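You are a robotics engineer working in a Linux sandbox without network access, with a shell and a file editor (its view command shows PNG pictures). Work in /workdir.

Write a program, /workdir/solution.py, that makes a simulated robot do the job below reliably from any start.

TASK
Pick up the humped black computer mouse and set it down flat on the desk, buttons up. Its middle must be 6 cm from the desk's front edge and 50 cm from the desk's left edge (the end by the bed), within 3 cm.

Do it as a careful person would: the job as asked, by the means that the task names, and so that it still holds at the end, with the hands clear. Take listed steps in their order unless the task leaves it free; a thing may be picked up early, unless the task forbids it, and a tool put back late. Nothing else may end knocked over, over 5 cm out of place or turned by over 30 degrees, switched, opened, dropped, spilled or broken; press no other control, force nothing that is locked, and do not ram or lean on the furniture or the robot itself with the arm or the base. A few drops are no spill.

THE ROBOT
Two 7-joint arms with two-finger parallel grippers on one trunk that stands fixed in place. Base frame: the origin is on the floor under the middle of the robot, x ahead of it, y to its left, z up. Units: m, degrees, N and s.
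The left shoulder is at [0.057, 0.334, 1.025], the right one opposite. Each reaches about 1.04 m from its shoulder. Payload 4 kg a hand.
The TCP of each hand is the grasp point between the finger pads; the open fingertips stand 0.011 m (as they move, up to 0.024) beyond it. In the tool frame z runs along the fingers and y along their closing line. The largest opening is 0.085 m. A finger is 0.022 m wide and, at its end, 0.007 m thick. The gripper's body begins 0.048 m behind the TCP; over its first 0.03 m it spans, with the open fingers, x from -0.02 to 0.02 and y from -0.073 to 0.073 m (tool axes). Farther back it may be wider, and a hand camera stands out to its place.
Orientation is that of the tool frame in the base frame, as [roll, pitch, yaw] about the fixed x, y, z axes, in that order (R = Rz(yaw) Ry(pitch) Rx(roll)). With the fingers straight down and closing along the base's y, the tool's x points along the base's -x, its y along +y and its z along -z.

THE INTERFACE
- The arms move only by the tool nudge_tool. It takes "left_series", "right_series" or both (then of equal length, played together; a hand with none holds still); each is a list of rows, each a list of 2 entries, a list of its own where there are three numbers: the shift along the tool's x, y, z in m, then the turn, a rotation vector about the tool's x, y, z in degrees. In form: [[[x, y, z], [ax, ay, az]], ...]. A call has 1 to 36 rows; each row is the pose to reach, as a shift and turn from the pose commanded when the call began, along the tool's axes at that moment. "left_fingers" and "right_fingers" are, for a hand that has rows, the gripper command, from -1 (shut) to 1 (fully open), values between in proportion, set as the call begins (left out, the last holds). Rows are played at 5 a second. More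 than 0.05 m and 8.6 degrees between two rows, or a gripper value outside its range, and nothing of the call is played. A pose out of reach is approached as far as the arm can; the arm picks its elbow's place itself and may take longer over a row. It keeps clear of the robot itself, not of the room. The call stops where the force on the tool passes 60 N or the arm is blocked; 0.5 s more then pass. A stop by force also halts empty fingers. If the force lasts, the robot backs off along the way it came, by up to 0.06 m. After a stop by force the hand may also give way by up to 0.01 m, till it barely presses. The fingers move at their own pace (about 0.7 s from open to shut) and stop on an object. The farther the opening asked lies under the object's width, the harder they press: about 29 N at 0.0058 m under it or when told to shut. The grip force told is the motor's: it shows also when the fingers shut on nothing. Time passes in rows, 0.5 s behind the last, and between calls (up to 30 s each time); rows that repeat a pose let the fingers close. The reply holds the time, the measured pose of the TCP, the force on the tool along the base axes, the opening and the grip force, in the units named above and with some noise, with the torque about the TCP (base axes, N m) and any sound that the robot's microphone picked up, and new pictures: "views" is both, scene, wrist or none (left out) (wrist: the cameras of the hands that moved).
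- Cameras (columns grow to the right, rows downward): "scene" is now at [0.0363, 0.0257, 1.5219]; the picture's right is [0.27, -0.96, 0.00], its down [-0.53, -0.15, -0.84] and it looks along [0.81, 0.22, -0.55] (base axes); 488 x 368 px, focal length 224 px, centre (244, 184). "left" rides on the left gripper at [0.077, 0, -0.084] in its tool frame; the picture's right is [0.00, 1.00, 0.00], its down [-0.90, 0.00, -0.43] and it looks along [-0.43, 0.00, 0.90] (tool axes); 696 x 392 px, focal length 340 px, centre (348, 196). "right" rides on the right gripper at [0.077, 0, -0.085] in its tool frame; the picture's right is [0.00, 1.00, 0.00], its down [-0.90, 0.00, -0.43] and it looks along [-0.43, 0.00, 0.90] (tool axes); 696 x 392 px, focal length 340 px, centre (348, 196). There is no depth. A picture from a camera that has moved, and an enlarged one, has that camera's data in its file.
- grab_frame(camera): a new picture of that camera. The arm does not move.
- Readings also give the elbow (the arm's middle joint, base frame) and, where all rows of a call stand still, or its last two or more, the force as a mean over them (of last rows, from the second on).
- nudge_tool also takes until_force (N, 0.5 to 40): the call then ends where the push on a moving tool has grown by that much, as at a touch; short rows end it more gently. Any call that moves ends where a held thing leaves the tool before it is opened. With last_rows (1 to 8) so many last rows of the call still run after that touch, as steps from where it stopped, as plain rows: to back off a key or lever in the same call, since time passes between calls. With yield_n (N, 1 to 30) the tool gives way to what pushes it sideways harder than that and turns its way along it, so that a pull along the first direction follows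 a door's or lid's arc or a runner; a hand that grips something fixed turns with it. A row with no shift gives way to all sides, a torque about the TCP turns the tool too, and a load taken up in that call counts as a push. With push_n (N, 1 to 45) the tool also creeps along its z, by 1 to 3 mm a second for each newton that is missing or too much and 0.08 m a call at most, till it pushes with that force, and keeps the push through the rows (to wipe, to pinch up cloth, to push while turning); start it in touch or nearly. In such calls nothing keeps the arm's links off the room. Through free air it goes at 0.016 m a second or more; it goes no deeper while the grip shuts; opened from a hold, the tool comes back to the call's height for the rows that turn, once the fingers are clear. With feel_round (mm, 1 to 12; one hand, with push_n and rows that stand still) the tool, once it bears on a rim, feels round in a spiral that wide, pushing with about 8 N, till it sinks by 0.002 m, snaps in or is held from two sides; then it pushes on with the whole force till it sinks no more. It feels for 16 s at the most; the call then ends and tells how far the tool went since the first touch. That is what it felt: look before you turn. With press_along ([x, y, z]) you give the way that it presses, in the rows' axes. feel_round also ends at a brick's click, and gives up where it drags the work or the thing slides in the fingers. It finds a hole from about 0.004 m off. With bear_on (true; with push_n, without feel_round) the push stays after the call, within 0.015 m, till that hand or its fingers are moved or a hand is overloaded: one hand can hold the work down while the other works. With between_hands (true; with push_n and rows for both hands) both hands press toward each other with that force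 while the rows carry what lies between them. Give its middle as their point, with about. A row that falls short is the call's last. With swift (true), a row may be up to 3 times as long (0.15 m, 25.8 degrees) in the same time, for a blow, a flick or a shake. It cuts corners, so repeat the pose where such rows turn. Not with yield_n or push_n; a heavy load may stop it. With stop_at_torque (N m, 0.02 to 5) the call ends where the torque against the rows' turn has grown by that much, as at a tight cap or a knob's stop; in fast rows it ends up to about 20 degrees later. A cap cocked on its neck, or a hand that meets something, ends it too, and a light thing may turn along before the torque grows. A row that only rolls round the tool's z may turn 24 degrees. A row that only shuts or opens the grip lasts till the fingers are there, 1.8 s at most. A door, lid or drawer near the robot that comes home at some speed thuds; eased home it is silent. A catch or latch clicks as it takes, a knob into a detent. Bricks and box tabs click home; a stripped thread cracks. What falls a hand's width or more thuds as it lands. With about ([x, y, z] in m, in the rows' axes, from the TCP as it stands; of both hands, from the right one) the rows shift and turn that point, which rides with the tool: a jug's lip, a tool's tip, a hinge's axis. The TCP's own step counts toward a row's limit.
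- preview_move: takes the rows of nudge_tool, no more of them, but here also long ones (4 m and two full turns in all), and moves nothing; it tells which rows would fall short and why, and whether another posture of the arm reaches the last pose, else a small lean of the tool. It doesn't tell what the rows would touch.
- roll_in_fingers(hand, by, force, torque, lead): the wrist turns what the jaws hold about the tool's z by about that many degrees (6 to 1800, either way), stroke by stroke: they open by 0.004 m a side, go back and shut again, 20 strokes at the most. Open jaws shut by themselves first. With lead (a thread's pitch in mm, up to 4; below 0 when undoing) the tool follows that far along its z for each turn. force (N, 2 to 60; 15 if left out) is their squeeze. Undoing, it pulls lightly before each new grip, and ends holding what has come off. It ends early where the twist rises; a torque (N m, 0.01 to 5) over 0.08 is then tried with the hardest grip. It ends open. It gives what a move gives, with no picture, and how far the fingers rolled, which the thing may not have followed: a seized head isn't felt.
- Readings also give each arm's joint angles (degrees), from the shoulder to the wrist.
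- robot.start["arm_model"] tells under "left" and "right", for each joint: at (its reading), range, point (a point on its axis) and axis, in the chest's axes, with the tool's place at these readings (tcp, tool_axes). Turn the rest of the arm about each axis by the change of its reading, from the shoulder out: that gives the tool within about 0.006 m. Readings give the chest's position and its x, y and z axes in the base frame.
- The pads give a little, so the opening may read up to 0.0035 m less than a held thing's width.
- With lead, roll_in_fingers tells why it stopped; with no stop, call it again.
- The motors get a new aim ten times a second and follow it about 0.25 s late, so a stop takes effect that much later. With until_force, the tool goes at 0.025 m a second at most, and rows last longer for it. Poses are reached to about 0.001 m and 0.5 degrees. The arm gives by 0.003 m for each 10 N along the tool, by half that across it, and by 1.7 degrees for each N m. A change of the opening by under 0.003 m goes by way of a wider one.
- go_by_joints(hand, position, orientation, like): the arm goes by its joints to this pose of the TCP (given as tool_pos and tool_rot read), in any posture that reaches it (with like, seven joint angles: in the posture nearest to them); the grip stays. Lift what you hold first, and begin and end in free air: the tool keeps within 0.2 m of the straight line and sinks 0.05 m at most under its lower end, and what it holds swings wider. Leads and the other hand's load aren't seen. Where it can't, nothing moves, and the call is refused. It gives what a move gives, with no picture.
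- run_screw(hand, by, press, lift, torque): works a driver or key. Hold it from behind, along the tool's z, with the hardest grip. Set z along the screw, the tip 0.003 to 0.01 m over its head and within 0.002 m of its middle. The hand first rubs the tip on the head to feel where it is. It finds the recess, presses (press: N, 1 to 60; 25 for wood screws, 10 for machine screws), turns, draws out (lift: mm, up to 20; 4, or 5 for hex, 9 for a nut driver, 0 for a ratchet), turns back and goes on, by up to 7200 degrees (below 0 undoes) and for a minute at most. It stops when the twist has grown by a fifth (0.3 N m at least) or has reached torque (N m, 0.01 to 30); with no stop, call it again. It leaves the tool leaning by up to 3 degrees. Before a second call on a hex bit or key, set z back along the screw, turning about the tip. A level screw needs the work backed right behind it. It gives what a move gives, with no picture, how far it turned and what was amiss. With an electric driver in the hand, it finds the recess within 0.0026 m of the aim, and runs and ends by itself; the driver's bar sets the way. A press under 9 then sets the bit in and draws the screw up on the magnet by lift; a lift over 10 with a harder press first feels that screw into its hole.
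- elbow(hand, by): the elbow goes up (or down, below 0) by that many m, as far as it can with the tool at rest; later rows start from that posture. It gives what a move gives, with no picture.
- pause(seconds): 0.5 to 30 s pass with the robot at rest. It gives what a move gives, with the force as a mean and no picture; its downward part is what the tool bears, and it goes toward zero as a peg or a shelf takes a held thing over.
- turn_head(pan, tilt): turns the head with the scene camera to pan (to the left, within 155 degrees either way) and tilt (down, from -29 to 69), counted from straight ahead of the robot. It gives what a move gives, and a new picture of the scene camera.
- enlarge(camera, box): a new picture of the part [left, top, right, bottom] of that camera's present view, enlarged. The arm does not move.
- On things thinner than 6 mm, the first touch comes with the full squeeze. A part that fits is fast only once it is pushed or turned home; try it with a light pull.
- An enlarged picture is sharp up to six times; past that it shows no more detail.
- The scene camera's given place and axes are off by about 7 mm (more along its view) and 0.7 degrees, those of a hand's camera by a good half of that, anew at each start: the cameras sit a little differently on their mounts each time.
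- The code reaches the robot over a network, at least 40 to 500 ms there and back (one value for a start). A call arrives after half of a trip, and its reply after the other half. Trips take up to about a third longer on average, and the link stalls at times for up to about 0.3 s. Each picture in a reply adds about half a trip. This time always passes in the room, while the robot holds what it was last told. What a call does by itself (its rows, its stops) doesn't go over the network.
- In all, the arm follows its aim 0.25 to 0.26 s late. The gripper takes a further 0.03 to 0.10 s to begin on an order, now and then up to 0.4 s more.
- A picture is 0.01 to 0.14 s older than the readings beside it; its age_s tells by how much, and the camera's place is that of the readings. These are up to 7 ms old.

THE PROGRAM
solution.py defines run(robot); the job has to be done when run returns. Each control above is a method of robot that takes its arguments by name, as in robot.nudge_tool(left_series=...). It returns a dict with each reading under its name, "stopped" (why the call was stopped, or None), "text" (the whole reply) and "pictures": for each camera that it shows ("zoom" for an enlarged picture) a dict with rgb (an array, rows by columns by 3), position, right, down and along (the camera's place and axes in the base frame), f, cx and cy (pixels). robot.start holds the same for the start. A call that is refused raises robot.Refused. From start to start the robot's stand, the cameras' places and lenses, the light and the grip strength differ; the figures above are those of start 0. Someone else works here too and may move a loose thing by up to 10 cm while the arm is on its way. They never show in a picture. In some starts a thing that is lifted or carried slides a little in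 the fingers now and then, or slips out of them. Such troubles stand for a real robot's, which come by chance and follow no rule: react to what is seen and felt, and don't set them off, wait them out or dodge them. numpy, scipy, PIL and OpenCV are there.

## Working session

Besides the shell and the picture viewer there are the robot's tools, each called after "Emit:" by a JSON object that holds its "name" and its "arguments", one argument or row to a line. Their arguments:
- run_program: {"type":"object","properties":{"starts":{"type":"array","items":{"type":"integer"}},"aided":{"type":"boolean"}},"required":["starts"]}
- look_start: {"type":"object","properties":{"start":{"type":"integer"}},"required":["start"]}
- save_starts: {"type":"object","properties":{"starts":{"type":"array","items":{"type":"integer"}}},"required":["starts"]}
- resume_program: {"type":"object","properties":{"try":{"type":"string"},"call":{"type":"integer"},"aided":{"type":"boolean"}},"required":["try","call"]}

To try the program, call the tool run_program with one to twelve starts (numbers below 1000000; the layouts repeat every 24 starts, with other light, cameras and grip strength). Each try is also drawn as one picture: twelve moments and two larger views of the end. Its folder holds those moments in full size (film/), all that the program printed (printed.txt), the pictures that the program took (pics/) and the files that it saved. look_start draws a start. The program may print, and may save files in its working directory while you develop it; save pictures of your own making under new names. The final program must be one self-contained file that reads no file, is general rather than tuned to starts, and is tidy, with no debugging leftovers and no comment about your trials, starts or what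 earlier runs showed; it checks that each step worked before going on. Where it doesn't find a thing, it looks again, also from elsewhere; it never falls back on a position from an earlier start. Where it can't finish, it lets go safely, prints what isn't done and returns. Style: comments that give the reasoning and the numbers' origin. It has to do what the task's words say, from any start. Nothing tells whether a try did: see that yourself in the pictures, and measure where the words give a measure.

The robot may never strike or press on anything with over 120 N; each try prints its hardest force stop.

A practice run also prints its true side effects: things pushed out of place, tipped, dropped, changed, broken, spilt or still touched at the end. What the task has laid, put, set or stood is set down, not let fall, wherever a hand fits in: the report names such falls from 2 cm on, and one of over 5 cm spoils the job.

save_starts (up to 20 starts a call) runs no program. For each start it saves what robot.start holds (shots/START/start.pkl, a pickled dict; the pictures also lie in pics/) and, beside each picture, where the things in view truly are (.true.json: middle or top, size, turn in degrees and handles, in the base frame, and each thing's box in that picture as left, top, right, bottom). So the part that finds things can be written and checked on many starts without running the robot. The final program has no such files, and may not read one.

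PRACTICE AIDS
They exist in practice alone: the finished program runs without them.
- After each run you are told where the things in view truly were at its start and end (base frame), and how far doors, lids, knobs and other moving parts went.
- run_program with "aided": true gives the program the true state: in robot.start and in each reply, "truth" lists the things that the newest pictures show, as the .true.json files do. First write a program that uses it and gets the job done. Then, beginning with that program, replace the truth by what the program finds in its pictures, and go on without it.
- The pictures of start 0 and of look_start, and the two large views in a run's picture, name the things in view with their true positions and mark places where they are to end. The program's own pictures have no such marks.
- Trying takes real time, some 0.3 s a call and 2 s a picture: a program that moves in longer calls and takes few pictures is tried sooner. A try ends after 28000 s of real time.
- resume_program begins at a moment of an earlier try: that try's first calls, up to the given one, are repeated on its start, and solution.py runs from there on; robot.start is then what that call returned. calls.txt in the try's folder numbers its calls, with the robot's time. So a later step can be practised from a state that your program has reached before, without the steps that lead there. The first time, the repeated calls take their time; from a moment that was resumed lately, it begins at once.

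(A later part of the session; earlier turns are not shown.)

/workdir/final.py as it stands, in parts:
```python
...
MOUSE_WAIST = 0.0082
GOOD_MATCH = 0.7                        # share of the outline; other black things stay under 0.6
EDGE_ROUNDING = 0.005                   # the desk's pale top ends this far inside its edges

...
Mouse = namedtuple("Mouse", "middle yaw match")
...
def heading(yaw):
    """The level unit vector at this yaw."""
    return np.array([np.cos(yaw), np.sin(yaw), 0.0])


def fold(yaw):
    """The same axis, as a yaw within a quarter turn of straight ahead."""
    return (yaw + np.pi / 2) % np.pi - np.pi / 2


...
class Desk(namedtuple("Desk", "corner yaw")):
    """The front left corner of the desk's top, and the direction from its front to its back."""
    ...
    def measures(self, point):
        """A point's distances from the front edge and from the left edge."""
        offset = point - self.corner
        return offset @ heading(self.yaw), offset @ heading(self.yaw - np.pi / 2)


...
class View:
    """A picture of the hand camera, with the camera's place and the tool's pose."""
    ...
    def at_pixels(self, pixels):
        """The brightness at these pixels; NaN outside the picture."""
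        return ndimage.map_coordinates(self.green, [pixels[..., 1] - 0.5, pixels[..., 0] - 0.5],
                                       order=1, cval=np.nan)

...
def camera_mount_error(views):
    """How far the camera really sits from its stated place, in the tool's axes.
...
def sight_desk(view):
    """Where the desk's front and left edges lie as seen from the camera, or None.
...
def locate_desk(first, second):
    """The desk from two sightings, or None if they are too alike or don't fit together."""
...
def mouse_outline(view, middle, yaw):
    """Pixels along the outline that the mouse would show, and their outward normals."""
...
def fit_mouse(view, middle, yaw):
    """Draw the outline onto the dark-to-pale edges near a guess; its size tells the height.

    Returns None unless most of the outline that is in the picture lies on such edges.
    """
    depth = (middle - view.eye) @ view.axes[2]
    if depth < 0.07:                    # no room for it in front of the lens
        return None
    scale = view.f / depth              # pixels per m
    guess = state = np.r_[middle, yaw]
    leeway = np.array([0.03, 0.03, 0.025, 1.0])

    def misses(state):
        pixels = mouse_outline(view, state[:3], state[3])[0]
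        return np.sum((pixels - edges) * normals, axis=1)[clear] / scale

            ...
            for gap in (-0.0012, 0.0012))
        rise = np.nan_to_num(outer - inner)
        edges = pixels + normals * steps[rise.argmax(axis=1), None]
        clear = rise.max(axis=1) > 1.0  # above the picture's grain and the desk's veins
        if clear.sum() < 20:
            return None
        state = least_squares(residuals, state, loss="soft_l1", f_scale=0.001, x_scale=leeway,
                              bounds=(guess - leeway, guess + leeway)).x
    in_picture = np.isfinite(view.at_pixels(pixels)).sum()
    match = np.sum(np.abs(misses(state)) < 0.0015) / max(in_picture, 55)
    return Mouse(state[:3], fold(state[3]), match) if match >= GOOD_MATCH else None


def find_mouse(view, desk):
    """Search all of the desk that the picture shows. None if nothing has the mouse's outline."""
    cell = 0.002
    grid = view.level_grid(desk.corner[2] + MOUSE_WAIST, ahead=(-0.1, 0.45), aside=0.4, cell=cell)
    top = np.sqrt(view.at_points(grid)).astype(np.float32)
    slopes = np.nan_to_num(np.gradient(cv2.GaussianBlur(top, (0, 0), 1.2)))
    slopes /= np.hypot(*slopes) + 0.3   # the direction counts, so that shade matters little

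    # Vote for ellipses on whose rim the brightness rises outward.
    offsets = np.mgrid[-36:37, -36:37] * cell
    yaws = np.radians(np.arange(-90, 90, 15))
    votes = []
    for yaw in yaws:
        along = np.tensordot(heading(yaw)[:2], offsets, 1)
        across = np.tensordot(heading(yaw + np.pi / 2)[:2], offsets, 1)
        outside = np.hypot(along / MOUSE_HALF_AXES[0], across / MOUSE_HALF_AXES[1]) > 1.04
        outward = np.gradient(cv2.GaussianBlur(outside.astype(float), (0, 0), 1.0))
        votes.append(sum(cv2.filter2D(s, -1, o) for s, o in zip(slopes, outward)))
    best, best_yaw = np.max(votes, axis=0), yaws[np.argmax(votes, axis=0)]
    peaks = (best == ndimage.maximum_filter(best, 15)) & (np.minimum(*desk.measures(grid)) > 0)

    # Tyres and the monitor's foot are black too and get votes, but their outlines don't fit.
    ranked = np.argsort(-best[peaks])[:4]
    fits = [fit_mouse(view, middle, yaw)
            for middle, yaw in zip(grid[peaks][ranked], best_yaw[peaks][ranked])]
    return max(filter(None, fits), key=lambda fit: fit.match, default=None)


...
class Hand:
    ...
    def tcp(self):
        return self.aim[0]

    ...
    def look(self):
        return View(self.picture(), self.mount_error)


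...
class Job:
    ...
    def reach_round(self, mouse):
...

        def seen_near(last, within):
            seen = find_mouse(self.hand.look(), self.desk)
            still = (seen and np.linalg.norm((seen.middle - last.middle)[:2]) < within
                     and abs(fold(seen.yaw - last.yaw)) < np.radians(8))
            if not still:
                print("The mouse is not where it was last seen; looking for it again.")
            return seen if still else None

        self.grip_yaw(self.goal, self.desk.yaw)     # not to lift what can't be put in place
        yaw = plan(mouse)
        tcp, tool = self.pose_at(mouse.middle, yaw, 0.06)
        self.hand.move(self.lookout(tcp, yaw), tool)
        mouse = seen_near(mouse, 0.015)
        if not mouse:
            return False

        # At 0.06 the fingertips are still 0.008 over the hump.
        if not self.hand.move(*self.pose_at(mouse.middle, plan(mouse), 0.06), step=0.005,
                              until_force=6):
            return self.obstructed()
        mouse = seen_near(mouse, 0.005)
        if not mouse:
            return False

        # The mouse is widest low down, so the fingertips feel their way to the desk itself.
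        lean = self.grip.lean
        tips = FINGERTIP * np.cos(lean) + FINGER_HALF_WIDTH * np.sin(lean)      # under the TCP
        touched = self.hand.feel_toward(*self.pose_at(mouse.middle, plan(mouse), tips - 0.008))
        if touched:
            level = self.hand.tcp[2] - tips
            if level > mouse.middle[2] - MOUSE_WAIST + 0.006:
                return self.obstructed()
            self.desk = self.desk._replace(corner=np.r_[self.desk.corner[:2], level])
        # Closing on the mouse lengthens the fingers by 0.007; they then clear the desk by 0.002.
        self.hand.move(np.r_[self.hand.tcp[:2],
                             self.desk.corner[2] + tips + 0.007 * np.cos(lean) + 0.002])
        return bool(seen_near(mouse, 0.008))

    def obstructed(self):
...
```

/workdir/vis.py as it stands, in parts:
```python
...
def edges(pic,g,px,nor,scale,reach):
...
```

Emit:
{"name": "run_program", "arguments": {
  "starts": [0,1,2,3],
  "aided": true
}}

```text
start 0: the program ran to its end; ended at 111 s after 61 calls; force stops 0; side effects: none; picture: runs/010_start0/film.png
truly, at the start (base frame, m): mouse middle [0.825, 0.13, 0.778], turned -90.0 degrees; desk top [0.9, -0.15, 0.76], turned -90.0 degrees; mouse button middle [0.799, 0.118, 0.79], slid to -0.0 (shut 0.0, open 0.002); connector pin middle [0.843, -0.264, 0.763], turned 10.0 degrees; 27 mm gear middle [0.85, -0.229, 0.764], turned 132.0 degrees; connector pin middle [0.853, -0.167, 0.763], turned 10.0 degrees; connector pin middle [0.862, -0.272, 0.763], turned 10.0 degrees
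truly, at the end (base frame, m): mouse middle [0.836, -0.053, 0.778], turned -87.0 degrees; desk top [0.9, -0.15, 0.76], turned -90.0 degrees; mouse button middle [0.811, -0.066, 0.79], slid to -0.0 (shut 0.0, open 0.002); model truck front left wheel middle [0.909, -0.134, 0.81], turned to -0.0 degrees (shut 0.0, open 360.0); connector pin middle [0.853, -0.167, 0.763], turned 10.0 degrees; connector pin middle [0.883, -0.189, 0.763], turned 107.0 degrees; memory stick middle [0.9, 0.073, 0.765], turned -12.0 degrees; 27 mm gear middle [0.85, -0.229, 0.764], turned 132.0 degrees; connector pin middle [0.976, -0.096, 0.763], turned 125.0 degrees; connector pin middle [0.843, -0.264, 0.763], turned 10.0 degrees; 22 mm gear middle [0.876, -0.252, 0.764], turned 123.0 degrees; 32 mm gear middle [0.923, -0.221, 0.764], turned 121.0 degrees; connector pin middle [0.862, -0.272, 0.763], turned 10.0 degrees; 20 mm holed beam middle [0.916, -0.254, 0.764], turned 164.0 degrees; 30 mm holed beam middle [0.872, -0.297, 0.764], turned -69.0 degrees; 17 mm gear middle [0.902, -0.283, 0.764], turned 10.0 degrees
truly, parts that move: mouse button slides from 0 (shut) to 2 (open) mm: -0 at the start, -0 to -0 on the way, -0 at the end; model truck front left wheel turns from 0 (shut) to 360 (open) degrees: -0 at the start, -0 to -0 on the way, -0 at the end; model truck front right wheel turns from 0 (shut) to 360 (open) degrees: -0 at the start, -0 to -0 on the way, -0 at the end; computer power button slides from 0 (shut) to 3 (open) mm: -0 at the start, -0 to -0 on the way, -0 at the end
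The mouse is not where it was last seen; looking for it again.
The mouse is not where it was last seen; looking for it again.
The mouse is not where it was last seen; looking for it again.
Done: the mouse lies flat, 5.9 cm from the front edge and 50.0 cm from the left edge.

start 1: the program ran to its end; ended at 156 s after 79 calls; force stops 0; side effects: none; picture: runs/010_start1/film.png
truly, at the start (base frame, m): mouse middle [0.775, 0.08, 0.778], turned -90.0 degrees; desk top [0.85, -0.2, 0.76], turned -90.0 degrees; mouse button middle [0.749, 0.068, 0.79], slid to -0.0 (shut 0.0, open 0.002); 27 mm gear middle [0.8, -0.279, 0.764], turned 132.0 degrees; connector pin middle [0.803, -0.217, 0.763], turned 10.0 degrees; connector pin middle [0.793, -0.314, 0.763], turned 10.0 degrees; connector pin middle [0.812, -0.322, 0.763], turned 10.0 degrees; model truck front left wheel middle [0.859, -0.184, 0.81], turned to -0.0 degrees (shut 0.0, open 360.0); 22 mm gear middle [0.826, -0.302, 0.764], turned 123.0 degrees
truly, at the end (base frame, m): mouse middle [0.802, 0.172, 0.778], turned -89.0 degrees; desk top [0.85, -0.2, 0.76], turned -90.0 degrees; mouse button middle [0.776, 0.159, 0.79], slid to -0.0 (shut 0.0, open 0.002); memory stick middle [0.85, 0.023, 0.765], turned -12.0 degrees; 104 mm model tyre middle [0.895, 0.305, 0.785], turned -80.0 degrees; monitor middle [0.949, 0.104, 0.979], turned -47.0 degrees; model truck front left wheel middle [0.859, -0.184, 0.81], turned to -0.0 degrees (shut 0.0, open 360.0); connector pin middle [0.803, -0.217, 0.763], turned 10.0 degrees; model truck front right wheel middle [0.997, -0.127, 0.81], turned to -0.0 degrees (shut 0.0, open 360.0); connector pin middle [0.833, -0.239, 0.763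], turned 107.0 degrees; checked cushion middle [0.746, 0.352, 0.472]
truly, parts that move: mouse button slides from 0 (shut) to 2 (open) mm: -0 at the start, -0 to -0 on the way, -0 at the end; model truck front left wheel turns from 0 (shut) to 360 (open) degrees: -0 at the start, -0 to -0 on the way, -0 at the end; model truck front right wheel turns from 0 (shut) to 360 (open) degrees: -0 at the start, -0 to -0 on the way, -0 at the end; computer power button slides from 0 (shut) to 3 (open) mm: -0 at the start, -0 to -0 on the way, -0 at the end
The mouse is not where it was last seen; looking for it again.
The mouse is not where it was last seen; looking for it again.
The mouse is not where it was last seen; looking for it again.
The mouse is not where it was last seen; looking for it again.
The mouse is not where it was last seen; looking for it again.
The mouse is not where it was last seen; looking for it again.
The mouse is not where it was last seen; looking for it again.
The mouse is not where it was last seen; looking for it again.
Not done: the mouse has not been set down flat at its place; it lies 7.4 cm from the front edge and 22.5 cm from the left edge.

start 2: the program ran to its end; ended at 78 s after 43 calls; force stops 0; side effects: none; picture: runs/010_start2/film.png
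truly, at the start (base frame, m): mouse middle [0.825, 0.08, 0.778], turned -90.0 degrees; desk top [0.9, -0.2, 0.76], turned -90.0 degrees; mouse button middle [0.799, 0.068, 0.79], slid to -0.0 (shut 0.0, open 0.002)
truly, at the end (base frame, m): mouse middle [0.834, -0.105, 0.778], turned -90.0 degrees; desk top [0.9, -0.2, 0.76], turned -90.0 degrees; mouse button middle [0.808, -0.117, 0.79], slid to -0.0 (shut 0.0, open 0.002); model truck front left wheel middle [0.909, -0.184, 0.81], turned to -0.0 degrees (shut 0.0, open 360.0); connector pin middle [0.853, -0.217, 0.763], turned 10.0 degrees; connector pin middle [0.883, -0.239, 0.763], turned 107.0 degrees; memory stick middle [0.901, 0.024, 0.765], turned -14.0 degrees; 27 mm gear middle [0.85, -0.279, 0.764], turned 132.0 degrees; connector pin middle [0.976, -0.146, 0.763], turned 125.0 degrees; connector pin middle [0.843, -0.314, 0.763], turned 10.0 degrees; 22 mm gear middle [0.876, -0.302, 0.764], turned 123.0 degrees; 32 mm gear middle [0.923, -0.271, 0.764], turned 121.0 degrees; connector pin middle [0.862, -0.322, 0.763], turned 10.0 degrees; 20 mm holed beam middle [0.916, -0.304, 0.764], turned 164.0 degrees; 30 mm holed beam middle [0.872, -0.347, 0.764], turned -69.0 degrees; 17 mm gear middle [0.903, -0.332, 0.764], turned 10.0 degrees
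truly, parts that move: mouse button slides from 0 (shut) to 2 (open) mm: -0 at the start, -0 to -0 on the way, -0 at the end; model truck front left wheel turns from 0 (shut) to 360 (open) degrees: -0 at the start, -0 to -0 on the way, -0 at the end; model truck front right wheel turns from 0 (shut) to 360 (open) degrees: -0 at the start, -0 to -0 on the way, -0 at the end; computer power button slides from 0 (shut) to 3 (open) mm: -0 at the start, -0 to -0 on the way, -0 at the end
Done: the mouse lies flat, 5.9 cm from the front edge and 50.1 cm from the left edge.

start 3: the program ran to its end; ended at 194 s after 100 calls; force stops 0; side effects: none; picture: runs/010_start3/film.png
truly, at the start (base frame, m): mouse middle [0.825, 0.13, 0.778], turned -90.0 degrees; desk top [0.9, -0.15, 0.76], turned -90.0 degrees; mouse button middle [0.799, 0.118, 0.79], slid to -0.0 (shut 0.0, open 0.002); connector pin middle [0.843, -0.264, 0.763], turned 10.0 degrees; 27 mm gear middle [0.85, -0.229, 0.764], turned 132.0 degrees; connector pin middle [0.853, -0.167, 0.763], turned 10.0 degrees; connector pin middle [0.862, -0.272, 0.763], turned 10.0 degrees
truly, at the end (base frame, m): mouse middle [0.843, 0.196, 0.778], turned -71.0 degrees; desk top [0.9, -0.15, 0.76], turned -90.0 degrees; mouse button middle [0.822, 0.176, 0.79], slid to -0.0 (shut 0.0, open 0.002); memory stick middle [0.9, 0.073, 0.765], turned -12.0 degrees; monitor middle [0.999, 0.154, 0.979], turned -47.0 degrees; 104 mm model tyre middle [0.945, 0.355, 0.785], turned -80.0 degrees; model truck front left wheel middle [0.909, -0.134, 0.81], turned to -0.0 degrees (shut 0.0, open 360.0); connector pin middle [0.853, -0.167, 0.763], turned 10.0 degrees; model truck front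 right wheel middle [1.048, -0.077, 0.81], turned to -0.0 degrees (shut 0.0, open 360.0); connector pin middle [0.883, -0.189, 0.763], turned 107.0 degrees; 27 mm gear middle [0.85, -0.229, 0.764], turned 132.0 degrees; 22 mm gear middle [0.876, -0.252, 0.764], turned 123.0 degrees
truly, parts that move: mouse button slides from 0 (shut) to 2 (open) mm: -0 at the start, -0 to -0 on the way, -0 at the end; model truck front left wheel turns from 0 (shut) to 360 (open) degrees: -0 at the start, -0 to -0 on the way, -0 at the end; model truck front right wheel turns from 0 (shut) to 360 (open) degrees: -0 at the start, -0 to -0 on the way, -0 at the end; computer power button slides from 0 (shut) to 3 (open) mm: -0 at the start, -0 to -0 on the way, -0 at the end
The mouse is not where it was last seen; looking for it again.
The mouse is not where it was last seen; looking for it again.
The mouse is not where it was last seen; looking for it again.
The mouse is not where it was last seen; looking for it again.
The mouse is not where it was last seen; looking for it again.
The mouse is not where it was last seen; looking for it again.
The mouse is not where it was last seen; looking for it again.
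The mouse is not where it was last seen; looking for it again.
Not done: the mouse has not been set down flat at its place; it lies 6.5 cm from the front edge and 25.2 cm from the left edge.
```

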